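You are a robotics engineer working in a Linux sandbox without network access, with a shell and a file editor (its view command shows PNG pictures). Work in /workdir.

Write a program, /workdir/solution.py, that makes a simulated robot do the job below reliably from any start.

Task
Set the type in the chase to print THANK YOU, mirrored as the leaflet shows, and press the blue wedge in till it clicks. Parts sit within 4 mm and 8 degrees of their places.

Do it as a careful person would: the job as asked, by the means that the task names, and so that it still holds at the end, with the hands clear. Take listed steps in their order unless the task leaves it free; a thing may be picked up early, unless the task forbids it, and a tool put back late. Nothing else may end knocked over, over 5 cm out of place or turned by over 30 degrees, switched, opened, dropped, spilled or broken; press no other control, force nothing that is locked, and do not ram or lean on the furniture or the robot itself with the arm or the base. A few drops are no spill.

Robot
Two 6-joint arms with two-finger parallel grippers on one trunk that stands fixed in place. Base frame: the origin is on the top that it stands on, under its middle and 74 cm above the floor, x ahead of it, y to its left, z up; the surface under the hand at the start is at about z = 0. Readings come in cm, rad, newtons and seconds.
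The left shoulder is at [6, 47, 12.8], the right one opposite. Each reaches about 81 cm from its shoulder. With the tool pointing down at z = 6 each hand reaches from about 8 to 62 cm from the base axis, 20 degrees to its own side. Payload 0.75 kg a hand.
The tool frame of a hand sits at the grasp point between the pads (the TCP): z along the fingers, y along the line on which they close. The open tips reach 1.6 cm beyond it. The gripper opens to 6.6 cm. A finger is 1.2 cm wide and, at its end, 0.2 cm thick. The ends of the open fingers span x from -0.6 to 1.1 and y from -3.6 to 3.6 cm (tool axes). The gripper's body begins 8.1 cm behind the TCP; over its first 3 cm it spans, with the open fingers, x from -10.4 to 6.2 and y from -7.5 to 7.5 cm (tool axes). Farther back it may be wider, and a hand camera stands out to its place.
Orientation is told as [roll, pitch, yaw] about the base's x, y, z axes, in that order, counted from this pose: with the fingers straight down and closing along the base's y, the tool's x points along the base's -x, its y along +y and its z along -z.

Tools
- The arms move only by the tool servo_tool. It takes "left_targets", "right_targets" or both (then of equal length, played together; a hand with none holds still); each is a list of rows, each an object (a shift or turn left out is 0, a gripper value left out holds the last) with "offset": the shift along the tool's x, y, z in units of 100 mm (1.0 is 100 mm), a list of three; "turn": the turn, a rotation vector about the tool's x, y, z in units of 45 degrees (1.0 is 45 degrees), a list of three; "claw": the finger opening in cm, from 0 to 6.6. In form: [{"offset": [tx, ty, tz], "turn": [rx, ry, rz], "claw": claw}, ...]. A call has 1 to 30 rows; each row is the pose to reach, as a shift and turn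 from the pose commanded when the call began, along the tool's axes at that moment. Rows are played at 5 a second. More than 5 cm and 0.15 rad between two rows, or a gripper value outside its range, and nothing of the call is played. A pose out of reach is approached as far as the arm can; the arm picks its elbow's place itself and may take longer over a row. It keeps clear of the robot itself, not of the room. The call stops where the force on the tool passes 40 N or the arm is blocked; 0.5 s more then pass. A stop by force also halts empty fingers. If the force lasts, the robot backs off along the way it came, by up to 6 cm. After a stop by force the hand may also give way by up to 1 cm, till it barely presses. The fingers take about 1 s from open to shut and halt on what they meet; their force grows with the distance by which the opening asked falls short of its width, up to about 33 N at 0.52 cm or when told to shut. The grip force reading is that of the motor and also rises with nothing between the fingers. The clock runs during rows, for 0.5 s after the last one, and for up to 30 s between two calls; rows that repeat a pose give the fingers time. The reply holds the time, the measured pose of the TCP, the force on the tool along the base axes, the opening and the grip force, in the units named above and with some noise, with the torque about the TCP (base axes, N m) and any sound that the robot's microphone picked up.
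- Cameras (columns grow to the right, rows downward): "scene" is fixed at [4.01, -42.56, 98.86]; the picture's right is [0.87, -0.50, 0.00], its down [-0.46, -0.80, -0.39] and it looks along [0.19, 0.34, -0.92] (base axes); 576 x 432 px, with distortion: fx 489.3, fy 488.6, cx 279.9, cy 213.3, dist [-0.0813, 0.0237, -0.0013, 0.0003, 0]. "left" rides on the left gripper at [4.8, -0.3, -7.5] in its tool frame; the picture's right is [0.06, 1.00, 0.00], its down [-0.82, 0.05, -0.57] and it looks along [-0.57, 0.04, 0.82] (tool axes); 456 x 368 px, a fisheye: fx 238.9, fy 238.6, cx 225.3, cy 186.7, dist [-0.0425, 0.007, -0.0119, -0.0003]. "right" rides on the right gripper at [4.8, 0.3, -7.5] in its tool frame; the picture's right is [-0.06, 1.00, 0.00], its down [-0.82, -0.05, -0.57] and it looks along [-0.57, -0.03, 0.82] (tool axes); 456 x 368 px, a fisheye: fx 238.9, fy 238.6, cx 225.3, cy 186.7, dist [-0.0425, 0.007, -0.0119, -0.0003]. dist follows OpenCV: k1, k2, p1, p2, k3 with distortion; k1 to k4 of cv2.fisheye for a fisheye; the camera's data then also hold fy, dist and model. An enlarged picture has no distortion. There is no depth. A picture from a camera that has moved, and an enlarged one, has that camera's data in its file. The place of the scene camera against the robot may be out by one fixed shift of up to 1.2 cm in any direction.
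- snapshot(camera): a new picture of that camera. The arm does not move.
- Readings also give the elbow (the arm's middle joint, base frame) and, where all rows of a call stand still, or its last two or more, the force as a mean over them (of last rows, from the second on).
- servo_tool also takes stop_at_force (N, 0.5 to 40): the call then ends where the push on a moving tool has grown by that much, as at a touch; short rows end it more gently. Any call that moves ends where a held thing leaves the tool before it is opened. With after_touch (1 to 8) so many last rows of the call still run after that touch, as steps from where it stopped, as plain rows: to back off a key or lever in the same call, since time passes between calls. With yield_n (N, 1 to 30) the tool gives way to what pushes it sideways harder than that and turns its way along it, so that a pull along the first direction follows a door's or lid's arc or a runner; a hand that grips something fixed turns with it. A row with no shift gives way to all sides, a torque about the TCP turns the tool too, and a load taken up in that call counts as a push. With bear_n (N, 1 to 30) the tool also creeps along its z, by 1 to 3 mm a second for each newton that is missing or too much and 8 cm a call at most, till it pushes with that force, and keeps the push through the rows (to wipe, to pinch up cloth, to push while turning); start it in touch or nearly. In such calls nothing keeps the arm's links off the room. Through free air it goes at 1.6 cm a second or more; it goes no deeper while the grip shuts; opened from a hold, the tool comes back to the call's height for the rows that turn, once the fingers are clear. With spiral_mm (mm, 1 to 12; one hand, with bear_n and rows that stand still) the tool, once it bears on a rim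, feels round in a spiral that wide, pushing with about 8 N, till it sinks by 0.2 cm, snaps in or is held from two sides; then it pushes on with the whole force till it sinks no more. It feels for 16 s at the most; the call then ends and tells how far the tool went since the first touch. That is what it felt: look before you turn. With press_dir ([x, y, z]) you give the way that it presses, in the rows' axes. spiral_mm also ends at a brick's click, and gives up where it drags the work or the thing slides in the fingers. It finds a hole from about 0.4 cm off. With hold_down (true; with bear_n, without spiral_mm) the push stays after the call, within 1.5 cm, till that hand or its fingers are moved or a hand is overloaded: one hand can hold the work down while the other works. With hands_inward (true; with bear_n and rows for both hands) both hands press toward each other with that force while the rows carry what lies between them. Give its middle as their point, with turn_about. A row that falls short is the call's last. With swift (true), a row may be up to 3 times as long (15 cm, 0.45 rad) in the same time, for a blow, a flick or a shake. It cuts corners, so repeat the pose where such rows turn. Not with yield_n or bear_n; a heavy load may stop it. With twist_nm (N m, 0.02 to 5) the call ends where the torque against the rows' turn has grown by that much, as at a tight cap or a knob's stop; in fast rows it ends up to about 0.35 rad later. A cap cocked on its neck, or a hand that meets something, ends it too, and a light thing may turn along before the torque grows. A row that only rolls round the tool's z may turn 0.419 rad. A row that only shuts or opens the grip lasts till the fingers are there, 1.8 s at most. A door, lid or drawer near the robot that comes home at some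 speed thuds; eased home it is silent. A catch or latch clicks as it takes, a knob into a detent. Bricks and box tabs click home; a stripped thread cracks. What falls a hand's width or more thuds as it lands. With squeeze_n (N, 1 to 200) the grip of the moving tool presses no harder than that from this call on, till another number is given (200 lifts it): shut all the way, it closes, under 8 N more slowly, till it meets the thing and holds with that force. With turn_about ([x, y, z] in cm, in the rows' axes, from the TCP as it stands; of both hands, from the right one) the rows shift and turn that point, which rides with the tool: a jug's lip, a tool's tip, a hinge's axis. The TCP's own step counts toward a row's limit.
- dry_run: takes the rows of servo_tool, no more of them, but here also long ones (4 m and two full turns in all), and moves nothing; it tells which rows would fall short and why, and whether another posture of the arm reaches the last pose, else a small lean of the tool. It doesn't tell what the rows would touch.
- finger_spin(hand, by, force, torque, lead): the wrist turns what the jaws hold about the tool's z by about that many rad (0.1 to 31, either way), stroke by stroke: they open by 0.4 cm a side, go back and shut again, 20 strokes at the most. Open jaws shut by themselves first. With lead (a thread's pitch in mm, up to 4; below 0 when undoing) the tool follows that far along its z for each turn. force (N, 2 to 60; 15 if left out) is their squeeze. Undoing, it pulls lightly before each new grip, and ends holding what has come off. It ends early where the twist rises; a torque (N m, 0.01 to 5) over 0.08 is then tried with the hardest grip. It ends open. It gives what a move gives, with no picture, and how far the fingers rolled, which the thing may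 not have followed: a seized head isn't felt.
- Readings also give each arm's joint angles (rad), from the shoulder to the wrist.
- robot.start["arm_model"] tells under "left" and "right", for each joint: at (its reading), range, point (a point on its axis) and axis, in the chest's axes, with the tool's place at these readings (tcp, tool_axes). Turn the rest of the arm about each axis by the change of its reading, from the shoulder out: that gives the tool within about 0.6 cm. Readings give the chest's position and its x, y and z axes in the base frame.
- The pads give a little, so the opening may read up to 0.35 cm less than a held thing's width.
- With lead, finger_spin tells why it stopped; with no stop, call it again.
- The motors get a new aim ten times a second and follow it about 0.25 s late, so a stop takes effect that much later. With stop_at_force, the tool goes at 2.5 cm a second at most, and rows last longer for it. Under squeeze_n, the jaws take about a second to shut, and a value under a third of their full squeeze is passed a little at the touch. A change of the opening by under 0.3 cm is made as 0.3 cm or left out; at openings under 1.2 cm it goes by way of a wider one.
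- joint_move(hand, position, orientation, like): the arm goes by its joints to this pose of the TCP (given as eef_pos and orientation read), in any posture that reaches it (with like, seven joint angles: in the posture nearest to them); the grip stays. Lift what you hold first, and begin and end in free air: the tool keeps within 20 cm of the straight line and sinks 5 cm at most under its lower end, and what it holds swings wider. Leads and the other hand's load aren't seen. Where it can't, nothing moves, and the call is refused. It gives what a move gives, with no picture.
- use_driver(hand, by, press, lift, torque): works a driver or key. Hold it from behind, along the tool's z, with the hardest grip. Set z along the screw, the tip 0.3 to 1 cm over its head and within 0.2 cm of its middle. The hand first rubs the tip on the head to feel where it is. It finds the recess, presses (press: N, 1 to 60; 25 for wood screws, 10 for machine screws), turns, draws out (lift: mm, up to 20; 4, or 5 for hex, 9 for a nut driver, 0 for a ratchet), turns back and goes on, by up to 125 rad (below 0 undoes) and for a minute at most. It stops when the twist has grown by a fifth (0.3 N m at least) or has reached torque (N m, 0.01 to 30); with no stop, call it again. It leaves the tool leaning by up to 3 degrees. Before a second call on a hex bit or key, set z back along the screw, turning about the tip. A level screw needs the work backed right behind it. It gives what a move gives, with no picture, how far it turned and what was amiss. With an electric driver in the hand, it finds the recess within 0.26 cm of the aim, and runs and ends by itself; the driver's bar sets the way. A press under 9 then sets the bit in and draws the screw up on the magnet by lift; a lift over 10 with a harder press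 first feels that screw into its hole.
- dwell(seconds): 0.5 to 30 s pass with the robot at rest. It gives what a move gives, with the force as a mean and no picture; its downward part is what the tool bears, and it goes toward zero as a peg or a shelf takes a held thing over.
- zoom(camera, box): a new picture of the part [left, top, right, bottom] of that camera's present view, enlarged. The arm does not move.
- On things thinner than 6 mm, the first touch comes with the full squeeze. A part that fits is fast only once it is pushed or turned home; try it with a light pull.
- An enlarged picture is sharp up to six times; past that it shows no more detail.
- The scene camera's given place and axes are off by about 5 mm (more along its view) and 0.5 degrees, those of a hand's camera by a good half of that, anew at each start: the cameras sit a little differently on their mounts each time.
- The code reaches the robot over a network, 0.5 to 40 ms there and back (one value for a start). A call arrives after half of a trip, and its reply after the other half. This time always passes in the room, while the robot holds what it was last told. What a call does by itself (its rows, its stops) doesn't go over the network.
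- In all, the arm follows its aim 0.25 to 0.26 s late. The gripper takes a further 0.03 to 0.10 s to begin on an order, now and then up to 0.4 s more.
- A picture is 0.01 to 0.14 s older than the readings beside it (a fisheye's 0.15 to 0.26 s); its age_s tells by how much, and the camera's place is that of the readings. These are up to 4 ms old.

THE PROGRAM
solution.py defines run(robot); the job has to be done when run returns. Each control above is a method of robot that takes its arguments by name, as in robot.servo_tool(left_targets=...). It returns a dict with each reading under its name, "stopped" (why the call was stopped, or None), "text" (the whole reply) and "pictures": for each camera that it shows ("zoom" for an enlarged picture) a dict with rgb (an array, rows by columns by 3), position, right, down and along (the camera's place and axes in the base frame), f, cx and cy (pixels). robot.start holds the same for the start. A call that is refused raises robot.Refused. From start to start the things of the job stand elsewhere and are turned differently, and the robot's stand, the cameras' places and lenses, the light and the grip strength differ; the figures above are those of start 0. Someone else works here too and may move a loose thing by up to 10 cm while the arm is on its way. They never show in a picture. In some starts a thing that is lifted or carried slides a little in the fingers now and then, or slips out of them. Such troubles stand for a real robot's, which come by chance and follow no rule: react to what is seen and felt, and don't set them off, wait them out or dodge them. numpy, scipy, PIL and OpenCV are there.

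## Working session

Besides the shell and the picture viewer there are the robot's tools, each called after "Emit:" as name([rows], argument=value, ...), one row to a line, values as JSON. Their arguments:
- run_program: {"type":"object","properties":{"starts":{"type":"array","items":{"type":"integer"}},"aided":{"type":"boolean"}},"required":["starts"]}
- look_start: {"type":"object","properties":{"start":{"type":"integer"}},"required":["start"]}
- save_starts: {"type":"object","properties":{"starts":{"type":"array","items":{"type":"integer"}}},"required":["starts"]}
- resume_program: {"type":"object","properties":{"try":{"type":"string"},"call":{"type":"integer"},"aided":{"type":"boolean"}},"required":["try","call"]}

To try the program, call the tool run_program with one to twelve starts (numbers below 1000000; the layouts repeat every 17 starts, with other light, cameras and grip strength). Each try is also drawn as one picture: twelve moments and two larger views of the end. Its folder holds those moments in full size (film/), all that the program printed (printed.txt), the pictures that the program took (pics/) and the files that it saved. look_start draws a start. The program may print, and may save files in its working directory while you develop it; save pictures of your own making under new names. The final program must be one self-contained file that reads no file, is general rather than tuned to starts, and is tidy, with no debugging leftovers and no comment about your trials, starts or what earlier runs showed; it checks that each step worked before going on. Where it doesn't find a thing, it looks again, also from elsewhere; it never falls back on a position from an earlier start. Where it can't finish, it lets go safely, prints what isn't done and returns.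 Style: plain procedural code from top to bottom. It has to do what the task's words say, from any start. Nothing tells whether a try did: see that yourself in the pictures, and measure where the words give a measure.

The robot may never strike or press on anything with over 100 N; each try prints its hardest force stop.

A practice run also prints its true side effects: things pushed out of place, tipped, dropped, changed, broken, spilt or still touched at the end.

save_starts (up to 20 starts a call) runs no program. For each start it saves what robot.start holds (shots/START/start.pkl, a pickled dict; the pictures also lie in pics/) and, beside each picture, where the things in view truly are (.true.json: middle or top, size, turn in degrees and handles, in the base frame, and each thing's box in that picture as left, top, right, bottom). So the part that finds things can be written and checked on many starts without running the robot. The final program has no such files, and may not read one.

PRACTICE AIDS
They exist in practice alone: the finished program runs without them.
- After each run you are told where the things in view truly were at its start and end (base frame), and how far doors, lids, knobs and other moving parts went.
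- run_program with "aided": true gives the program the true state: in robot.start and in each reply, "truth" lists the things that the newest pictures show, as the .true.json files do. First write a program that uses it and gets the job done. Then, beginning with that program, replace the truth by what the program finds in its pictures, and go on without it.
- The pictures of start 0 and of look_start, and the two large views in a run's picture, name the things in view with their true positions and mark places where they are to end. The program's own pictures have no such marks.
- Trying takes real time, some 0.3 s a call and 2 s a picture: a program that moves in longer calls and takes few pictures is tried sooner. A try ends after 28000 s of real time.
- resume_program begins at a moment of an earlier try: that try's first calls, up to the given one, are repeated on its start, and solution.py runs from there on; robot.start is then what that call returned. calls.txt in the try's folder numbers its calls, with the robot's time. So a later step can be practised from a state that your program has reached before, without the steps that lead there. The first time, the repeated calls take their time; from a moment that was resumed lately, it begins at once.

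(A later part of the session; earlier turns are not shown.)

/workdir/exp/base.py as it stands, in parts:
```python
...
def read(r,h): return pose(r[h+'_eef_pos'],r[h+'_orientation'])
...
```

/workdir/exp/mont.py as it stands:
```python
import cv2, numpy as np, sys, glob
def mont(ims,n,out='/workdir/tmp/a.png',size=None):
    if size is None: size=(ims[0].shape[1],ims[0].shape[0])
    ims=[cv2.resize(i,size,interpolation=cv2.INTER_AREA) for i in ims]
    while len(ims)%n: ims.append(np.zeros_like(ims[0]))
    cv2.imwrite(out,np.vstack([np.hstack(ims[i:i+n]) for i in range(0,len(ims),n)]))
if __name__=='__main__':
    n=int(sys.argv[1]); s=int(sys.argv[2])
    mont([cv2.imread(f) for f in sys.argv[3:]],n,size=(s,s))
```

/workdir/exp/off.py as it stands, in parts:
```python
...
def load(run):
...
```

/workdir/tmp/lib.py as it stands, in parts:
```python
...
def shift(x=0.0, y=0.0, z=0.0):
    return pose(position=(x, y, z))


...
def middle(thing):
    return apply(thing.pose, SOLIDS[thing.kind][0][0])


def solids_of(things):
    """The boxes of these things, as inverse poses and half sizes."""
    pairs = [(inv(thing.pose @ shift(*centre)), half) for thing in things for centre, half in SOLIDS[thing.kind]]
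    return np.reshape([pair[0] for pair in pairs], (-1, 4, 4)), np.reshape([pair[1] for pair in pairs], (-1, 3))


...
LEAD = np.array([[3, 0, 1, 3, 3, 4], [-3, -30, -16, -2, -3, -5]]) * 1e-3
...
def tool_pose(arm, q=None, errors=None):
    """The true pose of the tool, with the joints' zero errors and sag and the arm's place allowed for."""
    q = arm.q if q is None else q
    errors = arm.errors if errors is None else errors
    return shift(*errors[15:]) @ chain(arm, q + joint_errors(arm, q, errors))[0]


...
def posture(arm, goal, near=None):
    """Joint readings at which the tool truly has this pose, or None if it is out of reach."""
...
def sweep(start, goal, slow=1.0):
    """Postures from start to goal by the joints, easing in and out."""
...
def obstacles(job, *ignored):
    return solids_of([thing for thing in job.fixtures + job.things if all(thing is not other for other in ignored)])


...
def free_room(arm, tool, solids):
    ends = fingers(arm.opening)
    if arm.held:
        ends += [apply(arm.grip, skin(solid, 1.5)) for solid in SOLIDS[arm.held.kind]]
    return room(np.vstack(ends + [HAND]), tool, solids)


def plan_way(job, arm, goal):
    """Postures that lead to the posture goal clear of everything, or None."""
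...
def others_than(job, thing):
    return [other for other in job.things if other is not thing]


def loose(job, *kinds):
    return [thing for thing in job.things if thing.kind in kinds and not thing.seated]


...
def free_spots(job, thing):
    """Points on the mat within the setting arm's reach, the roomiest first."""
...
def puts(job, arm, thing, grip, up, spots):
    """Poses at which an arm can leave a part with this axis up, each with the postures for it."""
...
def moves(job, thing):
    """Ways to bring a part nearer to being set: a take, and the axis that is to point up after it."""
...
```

View /workdir/tmp/a.png

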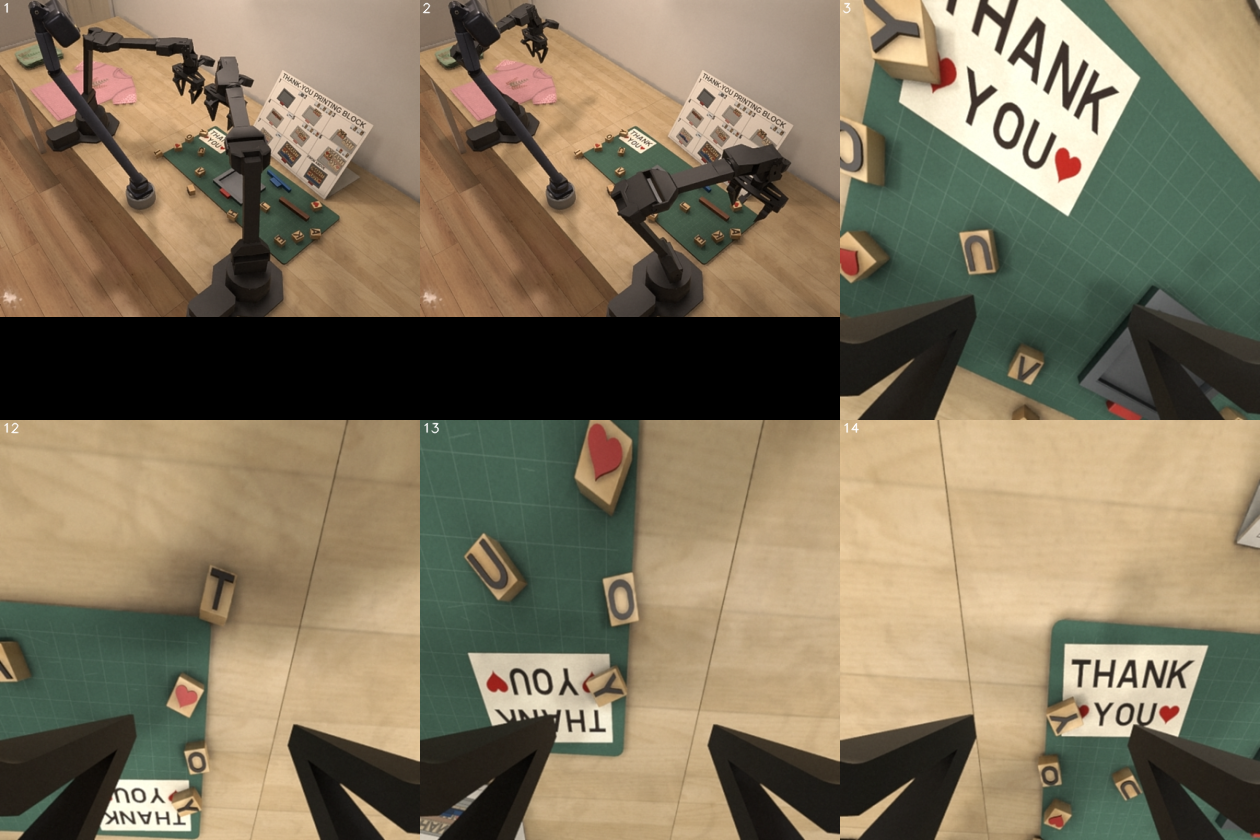

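```bash
cd /workdir && grep -v "review chase\|inspected" runs/017_start4/log.txt | cut -c1-200 | grep -v "  T(" | awk '/CHECKPOINT 1_0/,/CHECKPOINT 2_0/; /CHECKPOINT 9_0/,0' | grep -v "dry run" | cut -c1-175 | head -150; grep -c "dry run" runs/017_start4/log.txt
```

```text
[282|c77|p41] CHECKPOINT 1_0 call 157
[300|c82|p43]     est H [  5.89 -31.72   1.08] yaw 160.4 lean 0.0 | true [ 28.38 -29.64   1.2 ] -20.0 0 [0.0, 2.3] err [-22.49  -2.08  -0.12]
[304|c83|p44] pick H right tilt 0 w2.3 e0.64 p0.98 i0.82 [ 0.12 -0.05  0.01]
[311|c87|p44]    closed 2.17 miss [ 0.09 -0.16 -0.32 -0.05  0.06 -0.05]
[321|c90|p44] put H at [10.68 -7.84] tilt 0, left 0
[329|c94|p44] CHECKPOINT 1_1 call 181
[335|c96|p46]     est H [10.59 -7.76  1.89] yaw -150.1 lean 0.0 | true [32.98 -5.74  2.  ] -150.0 0 [0.8, 3.1] err [-22.39  -2.02  -0.11]
[350|c100|p47] pick H left tilt 0 w2.3 e0.83 p0.99 i0.80 [-0.14  0.07  0.02]
[358|c104|p47] TROUBLE the fingers met something on their way to the part
[362|c106|p47] CHECKPOINT 1_2 call 199
[378|c111|p49]     est H [10.47 -7.69  1.9 ] yaw 30.1 lean 0.0 | true [32.98 -5.74  2.  ] -150.0 0 [0.8, 3.1] err [-22.51  -1.94  -0.1 ]
[393|c115|p50] pick H left tilt 0 w2.3 e0.84 p0.99 i0.81 [-0.04  0.01  0.02]
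[402|c120|p50]    closed 2.17 miss [-0.02  0.26 -0.06  0.08  0.06  0.06]
[408|c122|p50] put H at [29.68 17.16] tilt 0, left 0
[417|c126|p50] CHECKPOINT 1_3 call 226
[423|c128|p52]     est H [29.51 17.18  1.94] yaw 179.6 lean 0.0 | true [51.98 19.16  2.  ] 180.0 0 [0.8, 3.1] err [-22.47  -1.98  -0.06]
[427|c129|p53] pick H left tilt 1 w3.0 e0.81 p1.00 i0.79 [-0.05 -0.02  0.01]
[435|c133|p53]    closed 2.89 miss [ 0.2   0.05  0.1   0.01  0.04 -0.03]
[443|c136|p54]    in hand kept 1.09/1.01 e0.69 p0.98 i0.78 [0.03 1.09 0.1  0.08 0.03 0.04]
[443|c136|p54]     est H [21.86  0.01  5.58] yaw -89.8 lean 1.5 | true [44.28  1.96  5.7 ] -90.0 1 [4.5, 6.9] err [-22.41  -1.95  -0.12]
[449|c138|p54]    led to [-0.38 -0.35  0.1 ] now [-0.43 -0.23  0.12] [ 0.03 -0.08  0.12] F [ 0.  -1.9  5.4]
[452|c139|p54]    led to [ 0.2  -0.03  0.1 ] now [0.03 0.04 0.12] [0.16 0.09 0.09] F [-5.4 17.2 -0.7]
[464|c144|p56] CHECKPOINT 2_0 call 256
[964|c317|p111] CHECKPOINT 9_0 call 540
[981|c321|p113]     est U [  6.45 -10.57   1.47] yaw -79.7 lean 20.1 | true [28.78 -8.54  1.6 ] -80.0 21 [0.0, 3.2] err [-22.33  -2.03  -0.13]
[996|c325|p114] pick U left tilt 17 w2.2 e0.72 p0.98 i0.87 [-0.12  0.04  0.01]
[1003|c328|p114]   reply: ["stopped in row 4 (left hand): the force on the tool changed by as much as was asked; the commanded pose now lies on the row's line, as far along as
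[1003|c328|p114] TROUBLE the left arm was stopped
[1007|c330|p114] CHECKPOINT 9_1 call 559
[1026|c335|p116]     est U [  6.48 -10.59   1.39] yaw -79.2 lean 20.8 | true [28.78 -8.54  1.6 ] -80.0 21 [0.0, 3.2] err [-22.29  -2.04  -0.21]
[1041|c339|p117] pick U left tilt 18 w2.2 e0.72 p0.98 i0.88 [-0.16  0.12  0.02]
[1051|c343|p117] TROUBLE the fingers met something on their way to the part
[1055|c345|p117] CHECKPOINT 9_2 call 580
[1073|c350|p119]     est U [  6.46 -10.56   1.37] yaw -79.6 lean 20.4 | true [28.78 -8.54  1.6 ] -80.0 21 [0.0, 3.2] err [-22.32  -2.02  -0.23]
[1089|c354|p120] pick U left tilt 17 w2.2 e0.72 p0.97 i0.87 [-0.14  0.12  0.03]
[1099|c359|p120]    closed 2.05 miss [-0.18  0.15 -0.19 -0.06  0.06  0.32]
[1107|c362|p120] put U at [27.68 16.16] tilt 37, left 0
[1116|c366|p120] CHECKPOINT 9_3 call 608
[1123|c368|p122]     est U [27.24 15.78  1.93] yaw -0.1 lean 0.0 | true [49.68 17.76  2.  ] 0.0 0 [0.8, 3.1] err [-22.44  -1.98  -0.07]
[1131|c370|p123] pick U left tilt 1 w3.0 e0.81 p0.99 i0.76 [0.01 0.   0.01]
[1140|c375|p123]    closed 2.89 miss [-0.28 -0.12 -0.1  -0.09  0.1   0.03]
[1147|c377|p124]    in hand kept 1.08/1.08 e0.67 p0.99 i0.82 [-0.01 -0.15 -0.   -0.02  0.03  0.01]
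[1147|c377|p124]     est U [17.53  4.75  6.13] yaw -89.9 lean 0.9 | true [39.98  6.76  6.2 ] -90.0 1 [5.0, 7.4] err [-22.45  -2.01  -0.07]
[1153|c380|p124]    led to [-0.43 -0.42  0.42] now [-0.23 -0.33  0.78] [ 0.18 -0.62  0.11] F [ 1.3 -0.7  4.7]
[1157|c381|p124]    led to [-0.43 -0.42  3.5 ] now [-0.31 -0.33  3.98] [ 0.08 -0.78  0.53] F [ 2.  -9.9 -2.1]
[1157|c381|p125]    in hand kept 1.08/1.04 e0.68 p0.99 i0.79 [ 0.    0.01  0.   -0.    0.01  0.01]
[1157|c381|p125]     est U [17.47  4.73  6.2 ] yaw -89.4 lean 0.8 | true [39.88  6.66  6.3 ] -89.0 1 [5.1, 7.5] err [-22.41  -1.93  -0.1 ]
[1164|c384|p125]    led to [-0.43 -0.42  0.41] now [-0.4  -0.36  0.72] [ 0.01 -0.43  0.04] F [-1.  -1.6  4.5]
[1166|c385|p125]    led to [ 0.28 -0.03  0.41] now [0.05 0.05 0.6 ] [-0.03  0.09  0.01] F [-5.2 19.5 -0.8]
[1179|c390|p127] CHECKPOINT 10_0 call 645
[1202|c395|p129]     est heart [  5.29 -18.88   1.2 ] yaw -12.9 lean 90.0 | true [ 27.58 -16.74   1.2 ] 70.0 90 [0.0, 2.5] err [-22.29  -2.14   0.  ]
[1209|c397|p130] pick heart right tilt 45 w3.0 e0.74 p0.99 i0.80 [ 0.07 -0.1  -0.  ]
[1218|c402|p130]    closed 2.89 miss [ 0.02  0.18  0.47  0.21 -0.06 -0.15]
[1220|c403|p130] TROUBLE no way to move the heart
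[1234|c408|p130] CHECKPOINT 10_1 call 669
[1241|c410|p132]     est heart [  4.96 -18.79   1.24] yaw -13.9 lean 90.0 | true [ 27.28 -16.54   1.2 ] -2.0 90 [0.0, 2.5] err [-22.32  -2.25   0.04]
[1246|c411|p133] pick heart right tilt 45 w3.0 e0.73 p0.99 i0.78 [ 0.06 -0.03 -0.01]
[1254|c415|p133]    closed 2.89 miss [ 0.05 -0.04  0.38  0.   -0.08 -0.03]
[1256|c416|p133] TROUBLE no way to move the heart
[1270|c421|p133] CHECKPOINT 10_2 call 688
[1277|c423|p135]     est heart [  5.22 -19.16   1.25] yaw -14.3 lean 90.0 | true [ 27.58 -16.94   1.2 ] -3.0 90 [0.0, 2.5] err [-22.36  -2.22   0.05]
[1282|c424|p136] pick heart right tilt 45 w3.0 e0.74 p0.99 i0.78 [ 0.06 -0.05 -0.  ]
[1291|c429|p136]    closed 2.89 miss [ 0.19 -0.25  0.05 -0.1  -0.06 -0.14]
[1293|c430|p136] TROUBLE no way to move the heart
[1307|c435|p136] CHECKPOINT 10_3 call 708
[1314|c437|p138]     est heart [  5.3  -19.39   1.24] yaw -13.5 lean 90.0 | true [ 27.68 -17.14   1.2 ] 32.0 90 [0.0, 2.5] err [-22.38  -2.25   0.04]
[1319|c438|p139] pick heart right tilt 45 w3.0 e0.75 p0.98 i0.79 [ 0.07 -0.05 -0.  ]
[1327|c442|p139]    closed 2.89 miss [ 0.12 -0.17 -0.04 -0.07 -0.04 -0.06]
[1328|c443|p139] TROUBLE no way to move the heart
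[1342|c448|p139] CHECKPOINT 10_4 call 727
[1350|c450|p141]     est heart [  5.33 -19.49   1.23] yaw -13.0 lean 90.0 | true [ 27.68 -17.24   1.2 ] -1.0 90 [0.0, 2.5] err [-22.35  -2.25   0.03]
[1354|c451|p142] pick heart right tilt 45 w3.0 e0.75 p0.99 i0.78 [ 0.09 -0.04 -0.  ]
[1364|c456|p142]    closed 2.89 miss [-0.08 -0.2   0.22 -0.05  0.14  0.07]
[1366|c457|p142] TROUBLE no way to move the heart
[1380|c462|p142] CHECKPOINT 10_5 call 747
[1387|c464|p144]     est heart [  5.52 -19.49   1.25] yaw -12.9 lean 90.0 | true [ 27.88 -17.24   1.2 ] -1.0 90 [0.0, 2.5] err [-22.36  -2.25   0.05]
[1392|c465|p145] pick heart right tilt 45 w3.0 e0.75 p0.99 i0.79 [ 0.03 -0.04 -0.  ]
[1400|c469|p145]    closed 2.89 miss [-0.01  0.03  0.31  0.06 -0.03 -0.08]
[1402|c470|p145] TROUBLE no way to move the heart
[1416|c475|p145] CHECKPOINT 10_6 call 766
[1423|c477|p147]     est heart [  5.66 -19.62   1.25] yaw -12.9 lean 90.0 | true [ 27.98 -17.44   1.2 ] -1.0 90 [0.0, 2.5] err [-22.32  -2.18   0.05]
[1428|c478|p148] pick heart right tilt 45 w3.0 e0.76 p0.98 i0.80 [ 0.08 -0.05 -0.  ]
[1436|c482|p148]    closed 2.89 miss [-0.05  0.29 -0.14  0.06  0.01  0.05]
[1438|c483|p148] TROUBLE no way to move the heart
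[1452|c488|p148] CHECKPOINT 10_7 call 785
[1459|c490|p150]     est heart [  6.01 -19.64   1.22] yaw -12.4 lean 90.0 | true [ 28.38 -17.44   1.2 ] 0.0 90 [0.0, 2.5] err [-22.37  -2.2    0.02]
[1464|c491|p151] pick heart right tilt 45 w3.0 e0.77 p0.99 i0.78 [ 0.05 -0.05 -0.  ]
[1472|c495|p151]    closed 2.89 miss [-0.13  0.02  0.09  0.04  0.01 -0.11]
[1474|c496|p151] TROUBLE no way to move the heart
[1489|c501|p151] CHECKPOINT 10_8 call 804
[1496|c503|p153]     est heart [  6.1  -20.02   1.24] yaw -12.4 lean 90.0 | true [ 28.48 -17.74   1.2 ] -1.0 90 [0.0, 2.5] err [-22.38  -2.28   0.04]
[1503|c505|p154] pick heart right tilt 45 w3.0 e0.79 p0.95 i0.94 [-0.19  0.09 -0.02]
[1511|c509|p154]    closed 2.89 miss [ 0.26  0.04 -0.07 -0.06 -0.09  0.03]
[1524|c513|p154] put heart at [29.68 16.16] tilt 45, left 0
[1532|c517|p154] CHECKPOINT 10_9 call 827
[1551|c522|p156]     est heart [29.14 16.48  1.97] yaw -89.2 lean 0.0 | true [40.18 -0.64  2.3 ] -90.0 0 [1.1, 3.4] err [-11.04  17.12  -0.33]
[1558|c524|p157] pick heart left tilt 1 w3.0 e0.81 p1.00 i0.95 [0.   0.02 0.02]
[1568|c529|p157]    closed 2.89 miss [-0.3   0.44  0.34  0.16  0.16  0.14]
[1573|c531|p158]    in hand SLID 1.20/1.24 e0.68 p0.99 i0.95 [-0.31  1.4   0.39 -0.02  0.02 -0.15]
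[1573|c531|p158]     est heart [17.37  7.19  6.24] yaw -90.2 lean 1.4 | true [39.78  9.16  6.2 ] -90.0 1 [5.0, 7.4] err [-22.41  -1.97   0.04]
[1581|c534|p158]    led to [ 0.1  -0.42  0.49] now [ 0.01 -0.37  0.84] [ 0.21 -0.17  0.21] F [1.9 0.1 6. ]
[1582|c535|p158]    led to [0.05 0.1  0.49] now [ 0.09 -0.02  0.69] [ 0.24 -0.22 -0.07] F [-6.5 17.8  0.9]
[1595|c540|p160] CHECKPOINT 11_0 call 862
[1614|c544|p162]     est wedge [36.26 -2.18  1.1 ] yaw 89.2 lean 68.6 | true [58.68 -0.24  1.1 ] -91.0 67 [-0.2, 2.5] err [-22.42  -1.94  -0.  ]
[1633|c548|p163] pick wedge left tilt 18 w4.4 e0.69 p0.84 i0.00 [-0.08 -0.   -0.01]
[1643|c553|p163]    closed 4.29 miss [-0.66  0.17  0.2   0.17  0.22  0.18]
[1652|c556|p163] put wedge at [28.68 16.16] tilt 46, left 6
[1660|c560|p163] CHECKPOINT 11_1 call 889
[1667|c562|p165]     est wedge [28.77 15.76  2.41] yaw -0.7 lean 0.0 | true [51.28 17.76  2.4 ] 179.0 0 [0.8, 4.0] err [-22.5   -2.     0.01]
[1676|c564|p166] pick wedge left tilt 0 w4.4 e0.68 p0.88 i0.00 [-0.01  0.01 -0.01]
[1685|c569|p166]    closed 4.29 miss [ 0.21 -0.38 -0.09 -0.21 -0.21  0.02]
[1691|c571|p168]    in hand kept 1.11/1.11 e0.66 p0.88 i0.00 [-0.   -1.53 -0.05  0.02 -0.   -0.01]
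[1691|c571|p168]     est wedge [15.28  2.37  7.11] yaw -90.1 lean 5.1 | true [37.78  4.36  7.1 ] 90.0 4 [5.1, 9.2] err [-22.5   -1.99   0.01]
[1702|c575|p168]    led to [-0.03 -0.15  0.12] now [ 0.23 -0.1   0.53] [ 0.29 -0.73 -0.18] F [ 0.7 -3.7  4.7]
[1706|c576|p168]    led to [-0.5  -0.15  4.  ] now [-0.36  0.06  4.36] [0.7  4.71 0.49] F [-3.  15.5 -3.2]
[1706|c576|p170]    in hand kept 1.14/1.14 e0.67 p0.90 i0.00 [-0.02 -0.24  0.05  0.    0.01 -0.02]
[1706|c576|p170]     est wedge [15.52  2.24  7.04] yaw -89.5 lean 4.8 | true [38.08  4.26  7.1 ] 90.0 5 [5.0, 9.1] err [-22.56  -2.02  -0.06]
[1716|c580|p170]    led to [-0.03 -0.15  0.12] now [ 0.07 -0.19  0.69] [ 0.02 -0.58  0.12] F [  2.3 -12.7  -1.2]
[1720|c581|p170]    led to [-0.5  -0.15  4.  ] now [-0.39 -0.02  4.39] [0.58 4.63 0.25] F [-2.8 15.7 -3.7]
[1720|c581|p172]    in hand kept 1.12/1.12 e0.66 p0.90 i0.00 [-0.06 -0.09 -0.04  0.   -0.01 -0.01]
[1720|c581|p172]     est wedge [15.45  2.25  7.07] yaw -89.6 lean 4.8 | true [37.98  4.26  7.1 ] 90.0 5 [5.0, 9.1] err [-22.53  -2.01  -0.03]
[1730|c585|p172]    led to [-0.03 -0.15  0.12] now [ 0.15 -0.16  0.69] [ 0.09 -0.62 -0.12] F [  3.  -15.9  -1.1]
[1734|c586|p172]    led to [-0.5  -0.15  4.  ] now [-0.37 -0.02  4.42] [0.49 4.71 0.45] F [-3.8 16.1 -3.5]
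[1734|c586|p172] TROUBLE the wedge does not go into its place
[1738|c587|p172] put wedge at [28.68 16.16] tilt 2, left 0
[1747|c591|p172] CHECKPOINT 11_2 call 934
[1753|c593|p174]     est wedge [28.41 13.09  1.57] yaw -0.9 lean 101.3 | true [50.88 15.06  1.5 ] 179.0 99 [0.5, 2.6] err [-22.46  -1.97   0.07]
[1762|c595|p175] pick wedge left tilt 1 w3.2 e0.66 p0.97 i0.00 [ 0.02 -0.02  0.01]
[1771|c600|p175]    closed 3.12 miss [-0.25  0.06 -0.06 -0.1   0.08  0.08]
[1775|c602|p175] put wedge at [28.68 17.06] tilt 0, left 0
[1783|c606|p175] CHECKPOINT 11_3 call 956
[1788|c608|p177]     est wedge [28.49 15.29  1.67] yaw -0.9 lean 85.0 | true [50.98 17.26  1.6 ] 180.0 90 [0.8, 2.4] err [-22.49  -1.97   0.07]
[1794|c609|p178] pick wedge left tilt 44 w4.4 e0.77 p0.91 i0.00 [-0.01  0.01 -0.01]
[1803|c614|p178]    closed 4.29 miss [-0.02 -0.05  0.59  0.03 -0.1   0.06]
[1812|c617|p178] put wedge at [28.68 16.16] tilt 40, left 0
[1820|c621|p178] CHECKPOINT 11_4 call 978
[1828|c623|p180]     est wedge [28.17 15.86  2.46] yaw -1.4 lean 0.0 | true [50.68 17.86  2.4 ] 179.0 0 [0.8, 4.0] err [-22.51  -2.     0.06]
[1831|c624|p181] pick wedge left tilt 1 w4.4 e0.68 p0.88 i0.00 [ 0.03  0.02 -0.01]
[1840|c629|p181]    closed 4.29 miss [ 0.29 -0.16 -0.02  0.01 -0.2   0.04]
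[1847|c631|p183]    in hand kept 1.07/1.08 e0.65 p0.89 i0.00 [ 0.09 -1.58 -0.11  0.01  0.01  0.03]
[1847|c631|p183]     est wedge [15.28  2.19  7.13] yaw -89.3 lean 5.2 | true [37.78  4.16  7.1 ] 91.0 4 [5.1, 9.2] err [-22.49  -1.97   0.03]
[1857|c635|p183]    led to [-0.03 -0.15  0.12] now [ 0.15 -0.09  0.53] [ 0.25 -0.78 -0.06] F [ 1.4 -4.9  5.1]
[1861|c636|p183]    led to [-0.5  -0.15  4.  ] now [-0.46 -0.    4.41] [0.49 4.73 0.67] F [-2.3 16.8 -3.7]
[1861|c636|p185]    in hand kept 1.10/1.10 e0.66 p0.90 i0.00 [ 0.09 -0.18  0.13 -0.   -0.   -0.01]
[1861|c636|p185]     est wedge [15.47  2.33  7.09] yaw -89.4 lean 4.7 | true [37.98  4.26  7.1 ] 91.0 5 [5.0, 9.1] err [-22.51  -1.93  -0.01]
[1871|c640|p185]    led to [-0.03 -0.15  0.12] now [ 0.19 -0.17  0.72] [ 0.05 -0.62 -0.  ] F [  2.4 -13.3  -0.7]
[1875|c641|p185]    led to [-0.5  -0.15  4.  ] now [-0.51 -0.01  4.42] [0.55 4.87 0.59] F [-4.1 16.6 -3.3]
[1875|c641|p187]    in hand kept 1.09/1.09 e0.66 p0.90 i0.00 [-0.08  0.   -0.05 -0.   -0.01  0.  ]
[1875|c641|p187]     est wedge [15.47  2.36  7.08] yaw -89.3 lean 5.0 | true [37.98  4.36  7.1 ] 91.0 5 [5.0, 9.2] err [-22.51  -2.    -0.02]
[1885|c645|p187]    led to [-0.03 -0.15  0.12] now [ 0.32 -0.13  0.65] [ 0.15 -0.65 -0.13] F [  3.6 -16.4  -0.8]
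0
```

```bash
cd /workdir && export OMP_NUM_THREADS=1 OPENBLAS_NUM_THREADS=1 && grep -h "stopped in row" runs/017_start4/log.txt | cut -c1-400; sed -n '183,200p;553,560p' runs/017_start4/calls.txt | cut -c1-220; tail -32 runs/017_start4/log.txt | grep -v "est\|T(" | cut -c1-160; python3 - <<'E'
exec(open('/workdir/exp/off.py').read())
L=pickle.load(open('runs/017_start4/log.pkl','rb'))
for i in list(range(99,106))+list(range(324,330))+list(range(338,344)):
    c=L['calls'][i]; print(i+1,c['clock'],c['left_eef_pos'],c['left_orientation'],c['left_joint angles'],c['left_ft_force'])
for a in L['job']['arms']: print(a.name,a.points[[0,1,2,4]],a.limits.T,(a.lead-LEAD)*1000)
E
```

```text
[1003|c328|p114]   reply: ["stopped in row 4 (left hand): the force on the tool changed by as much as was asked; the commanded pose now lies on the row's line, as far along as the tool got"]
183 331.7 s servo_tool
184 331.8 s zoom
185 332.1 s dry_run
186 334.9 s servo_tool
187 334.9 s zoom
188 341.3 s servo_tool
189 342.7 s servo_tool
190 342.8 s dry_run
191 347.8 s servo_tool
192 350.1 s servo_tool
193 350.1 s zoom
194 352.4 s servo_tool
195 354.7 s servo_tool
196 356.7 s servo_tool
197 358.1 s servo_tool
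198 360.6 s servo_tool
199 362.2 s servo_tool
200 362.4 s dry_run
553 996.3 s servo_tool
554 996.4 s zoom
555 998.4 s servo_tool
556 1000.8 s servo_tool
557 1003.1 s servo_tool
558 1005.9 s servo_tool
559 1007.4 s servo_tool
560 1012.6 s servo_tool
[2086|c723|p204] CHECKPOINT 11_8 call 1125
[2091|c725|p206] LOST wedge [27.68 17.16  1.6 ]
[2104|c729|p210] searched: [('chase', [19.0, 2.0]), ('E', [12.0, -24.0]), ('V', [12.0, 16.0]), ('L', [18.0, -11.0]), ('wedge', [28.0, 17.0])]
[2119|c731|p212] inspected wedge -> wedge e0.62 p0.94 i0.00 f0.0
[2124|c732|p213] pick wedge left tilt 30 w4.4 e0.68 p0.78 i0.00 [-0.02 -0.01 -0.02]
[2134|c737|p213]    closed 4.29 miss [-0.16 -0.3   0.15  0.03  0.02  0.18]
[2152|c742|p213] put wedge at [23.78 17.16] tilt 21, left 0
[2160|c746|p213] CHECKPOINT 11_9 call 1167
[2165|c748|p215] inspected wedge -> wedge e0.65 p0.91 i0.00 f0.0
[2170|c749|p216] pick wedge left tilt 45 w4.4 e0.68 p0.89 i0.00 [-0.05 -0.03  0.04]
[2179|c754|p216]    closed 4.29 miss [-0.06  0.26 -0.13  0.09  0.02 -0.14]
[2195|c758|p216] put wedge at [25.68 17.16] tilt 44, left 0
[2202|c762|p216] CHECKPOINT 11_10 call 1190
[2210|c764|p218] inspected wedge -> wedge e0.67 p0.89 i0.00 f0.0
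[2214|c765|p219] pick wedge left tilt 1 w4.4 e0.68 p0.89 i0.00 [-0.03  0.05 -0.  ]
[2223|c770|p219]    closed 4.29 miss [ 0.05 -0.2   0.25 -0.03 -0.05  0.08]
[2229|c772|p221]    in hand kept 1.11/1.11 e0.67 p0.89 i0.00 [-0.34 -1.45 -0.01  0.04 -0.    0.  ]
[2239|c776|p221]    led to [-0.03 -0.15  0.12] now [ 0.16 -0.08  0.43] [ 0.02 -0.47  0.11] F [ 1.8 -7.4  5.3]
[2241|c777|p221]    led to [-0.08 -0.1  -0.3 ] now [ 0.23 -0.07  0.26] [ 0.36 -0.6   0.1 ] F [ 0.  -2.7  7.2]
[2243|c778|p221]    led to [-0.08 -0.1  -0.55] now [ 0.28 -0.09  0.21] [ 0.3  -0.83  0.22] F [ 1.  -4.  11.6]
[2246|c779|p221]    led to [-0.08 -0.1  -0.8 ] now [ 0.29 -0.12  0.16] [ 0.3  -0.89  0.22] F [-1.7  0.6 10.6]
[2248|c780|p221]    led to [-0.08 -0.1  -1.05] now [ 0.3  -0.13  0.1 ] [ 0.29 -1.    0.22] F [-0.4 -5.5 16.3]
[2250|c781|p221]    led to [-0.08 -0.1  -1.3 ] now [ 0.34 -0.13  0.09] [ 0.28 -1.23  0.22] F [ 0.5 -1.9 19.2]
[2253|c782|p221]   reply: ['heard: snap']
[2253|c782|p221]    led to [-0.08 -0.1  -1.55] now [ 0.33 -0.16 -0.01] [ 0.27 -1.4   0.22] F [-3.6  9.9 15.2]
[2255|c783|p221]    led to [-0.08 -0.1   0.05] now [ 0.02 -0.12  0.02] [ 0.29 -0.19 -0.49] F [-3.4 11.3 -7.9]
[2265|c788|p223] review chase e0.75 [-0.09  0.06 -0.07  0.  ]
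100 350.1 [10.71, -8.67, 8.14] [-0.04, -0.021, -1.07] [1.477, 0.773, 0.0, 0.864, 0.03, 1.47, 0.401] [-1.3, 14.9, -0.6]
101 352.4 [10.64, -8.47, 5.8] [-0.037, -0.01, -1.068] [1.477, 0.785, 0.0, 0.92, 0.03, 1.412, 0.403] [0.6, -5.1, 5.3]
102 354.7 [10.58, -8.57, 3.0] [-0.035, -0.007, -1.066] [1.478, 0.817, 0.0, 0.956, 0.03, 1.347, 0.403] [0.8, -5.9, 3.6]
103 356.7 [10.48, -8.5, 2.76] [-0.031, -0.009, -1.065] [1.482, 0.817, 0.0, 0.965, 0.026, 1.34, 0.41] [2.2, -24.6, -1.1]
104 358.1 [10.49, -8.4, 2.73] [-0.033, -0.007, -1.073] [1.48, 0.813, 0.0, 0.972, 0.028, 1.337, 0.4] [-0.7, 4.5, -6.6]
105 360.6 [10.54, -8.51, 9.17] [-0.036, -0.014, -1.077] [1.48, 0.771, 0.0, 0.834, 0.028, 1.51, 0.4] [-1.6, 2.4, -8.1]
106 362.2 [10.53, -8.69, 9.82] [-0.042, -0.021, -1.077] [1.478, 0.77, 0.0, 0.815, 0.03, 1.522, 0.4] [0.9, -22.1, 2.0]
325 996.3 [8.77, -10.92, 7.57] [-0.049, 0.325, 0.161] [1.412, 0.864, 0.0, 0.75, 0.326, 1.48, 1.559] [-3.2, 23.1, -2.7]
326 998.4 [7.94, -10.89, 5.29] [-0.033, 0.33, 0.157] [1.426, 0.883, 0.0, 0.789, 0.333, 1.436, 1.548] [-2.4, 15.5, -0.6]
327 1000.8 [7.16, -11.3, 2.85] [-0.044, 0.328, 0.155] [1.44, 0.908, 0.0, 0.824, 0.335, 1.367, 1.541] [1.2, -5.9, 4.5]
328 1003.1 [7.12, -11.06, 2.54] [-0.036, 0.326, 0.155] [1.442, 0.904, 0.0, 0.841, 0.333, 1.36, 1.538] [-1.7, 17.5, -2.6]
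329 1005.9 [7.09, -11.13, 10.54] [-0.065, 0.324, 0.145] [1.442, 0.846, 0.0, 0.684, 0.325, 1.539, 1.599] [-0.3, 2.9, -7.5]
330 1007.4 [7.12, -11.16, 10.69] [-0.068, 0.325, 0.145] [1.442, 0.845, 0.0, 0.682, 0.323, 1.539, 1.599] [-0.4, 0.3, -6.3]
339 1041.1 [8.62, -11.18, 9.41] [-0.096, 0.329, 0.145] [1.414, 0.822, 0.0, 0.77, 0.332, 1.459, 1.552] [-3.5, 23.0, -2.4]
340 1043.4 [7.82, -11.26, 7.04] [-0.079, 0.332, 0.143] [1.428, 0.848, 0.0, 0.799, 0.335, 1.421, 1.546] [0.5, -3.8, 4.3]
341 1046.7 [7.23, -11.41, 3.83] [-0.075, 0.33, 0.152] [1.44, 0.874, 0.0, 0.859, 0.339, 1.337, 1.536] [2.4, -6.7, 4.5]
342 1049.0 [7.04, -11.57, 4.05] [-0.08, 0.33, 0.143] [1.442, 0.876, 0.0, 0.845, 0.339, 1.344, 1.534] [-2.4, 21.6, -1.3]
343 1050.8 [7.01, -11.22, 3.61] [-0.058, 0.33, 0.15] [1.443, 0.883, 0.0, 0.848, 0.337, 1.354, 1.539] [0.8, -6.8, 4.1]
344 1053.3 [6.96, -11.27, 10.61] [-0.084, 0.328, 0.132] [1.443, 0.833, 0.0, 0.709, 0.328, 1.511, 1.585] [-0.2, 4.6, -7.5]
left [[ 6.   47.02  8.01]
 [ 6.   47.02 12.81]
 [ 2.71 46.89 43.22]
 [32.26 48.07 48.27]] [[-3.05 -1.82  0.03 -3.05 -1.83 -3.05]
 [ 3.05  1.22  3.11  3.05  2.2   3.05]] [[  1.23  15.    -3.34 -13.56  10.51   7.42]
 [  6.51  12.     3.86 -13.4    5.23  11.06]]
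right [[  6.   -46.98   8.01]
 [  6.   -46.98  12.81]
 [  9.91 -46.99  43.15]
 [ 39.79 -47.05  40.43]] [[-3.05 -1.82  0.03 -3.05 -1.83 -3.05]
 [ 3.05  1.22  3.11  3.05  2.2   3.05]] [[  7.91  -2.03   0.88 -10.63   5.29   0.05]
 [  4.03  -7.02  12.87  -7.56   4.15   5.07]]
```

```bash
cd /workdir && export OMP_NUM_THREADS=1 OPENBLAS_NUM_THREADS=1 && cat > exp/p3.py <<'E'
exec(open('/workdir/exp/off.py').read())
n,st=pickle.load(open('runs/017_start4/ck_10_1.pkl','rb')); job=SimpleNamespace(**st)
th=loose(job,'heart')[0]; print(middle(th))
take,up=next(moves(job,th)); arm=take.arm; print(arm.name,up,take.q)
arm.q=posture(arm,shift(z=4)@tool_pose(arm,take.q),take.q); arm.held,arm.hold,arm.grip=th,take.grip,inv(take.grip.tool); arm.opening=2.9
solids=obstacles(job,th)
print('room now',free_room(arm,tool_pose(arm),solids))
for i,put in enumerate(puts(job, arm, th, arm.hold, up, free_spots(job, th))):
    goal = shift(z=.12) @ put.place @ inv(arm.grip)
    above = posture(arm, shift(z=4) @ goal, put.q)
    print(put.final[:2,3],put.q,above is not None, above is not None and plan_way(job,arm,above) is not None)
    if i==0:
        path=sweep(arm.q,above)
        print([ (round(free_room(arm,tool_pose(arm,q),solids),1)) for q in path])
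        print([ min((free_room(arm,tool_pose(arm,q),solids_of([t])),t.kind) for t in job.fixtures+others_than(job,th))[1] for q in path])
        print([np.round(tool_pose(arm,q)[:3,3]).tolist() for q in path])
    if i>12: break
E
python3 exp/p3.py
```

```text
[  5.23 -18.86   1.48]
right [0. 0. 1.] [ 1.99  0.33  2.13 -0.53  1.31 -0.49]
room now 3.6206733626701744
[27.68 16.16] [ 1.36  0.93  0.94 -0.67  0.88  1.29] True False
[np.float64(3.6), np.float64(2.0), np.float64(-0.4), np.float64(-2.5), np.float64(-3.4), np.float64(-4.3), np.float64(-4.2), np.float64(-4.0), np.float64(-4.4), np.float64(-4.2), np.float64(-3.9), np.float64(-2.4), np.float64(-0.6), np.float64(1.4), np.float64(3.4), np.float64(3.9), np.float64(4.1)]
['mat', 'trunk', 'trunk', 'trunk', 'trunk', 'trunk', 'trunk', 'trunk', 'trunk', 'trunk', 'trunk', 'trunk', 'trunk', 'trunk', 'mat', 'mat', 'mat']
[[4.0, -18.0, 6.0], [4.0, -16.0, 6.0], [4.0, -13.0, 6.0], [5.0, -10.0, 5.0], [6.0, -7.0, 5.0], [7.0, -5.0, 5.0], [8.0, -2.0, 5.0], [9.0, 1.0, 5.0], [11.0, 3.0, 5.0], [13.0, 6.0, 5.0], [15.0, 8.0, 5.0], [17.0, 10.0, 6.0], [19.0, 12.0, 6.0], [22.0, 13.0, 6.0], [24.0, 15.0, 7.0], [26.0, 16.0, 7.0], [27.0, 16.0, 7.0]]
[27.68 16.16] [ 1.23  0.91  0.86 -0.04  0.9   0.3 ] True False
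[27.68 16.16] [ 1.1   0.8   1.19  0.71  0.53 -0.84] True False
[27.68 16.16] [ 1.01  1.03  0.74  0.84  1.08 -1.29] True False
[30.68 17.16] [ 1.32  1.01  0.78 -0.61  0.91  1.17] True False
[30.68 17.16] [ 1.2   0.84  1.11 -0.2   0.46  0.43] True False
[30.68 17.16] [ 1.06  0.89  1.02  0.67  0.62 -0.82] True False
[30.68 14.16] [ 1.25  0.99  0.7  -0.29  1.11  0.9 ] False False
[30.68 14.16] [ 1.18  0.74  1.3  -0.24  0.36  0.46] True False
[30.68 14.16] [ 1.04  0.79  1.22  0.77  0.55 -0.95] True False
[30.68 14.16] [ 0.94  1.02  0.75  0.85  1.12 -1.34] True False
[24.68 17.16] [ 1.42  0.95  0.89 -0.67  0.94  1.31] True False
[24.68 17.16] [ 1.28  0.92  0.85 -0.08  0.91  0.37] True False
[24.68 17.16] [ 1.19  0.93  0.82  0.29  0.93 -0.39] True False
```

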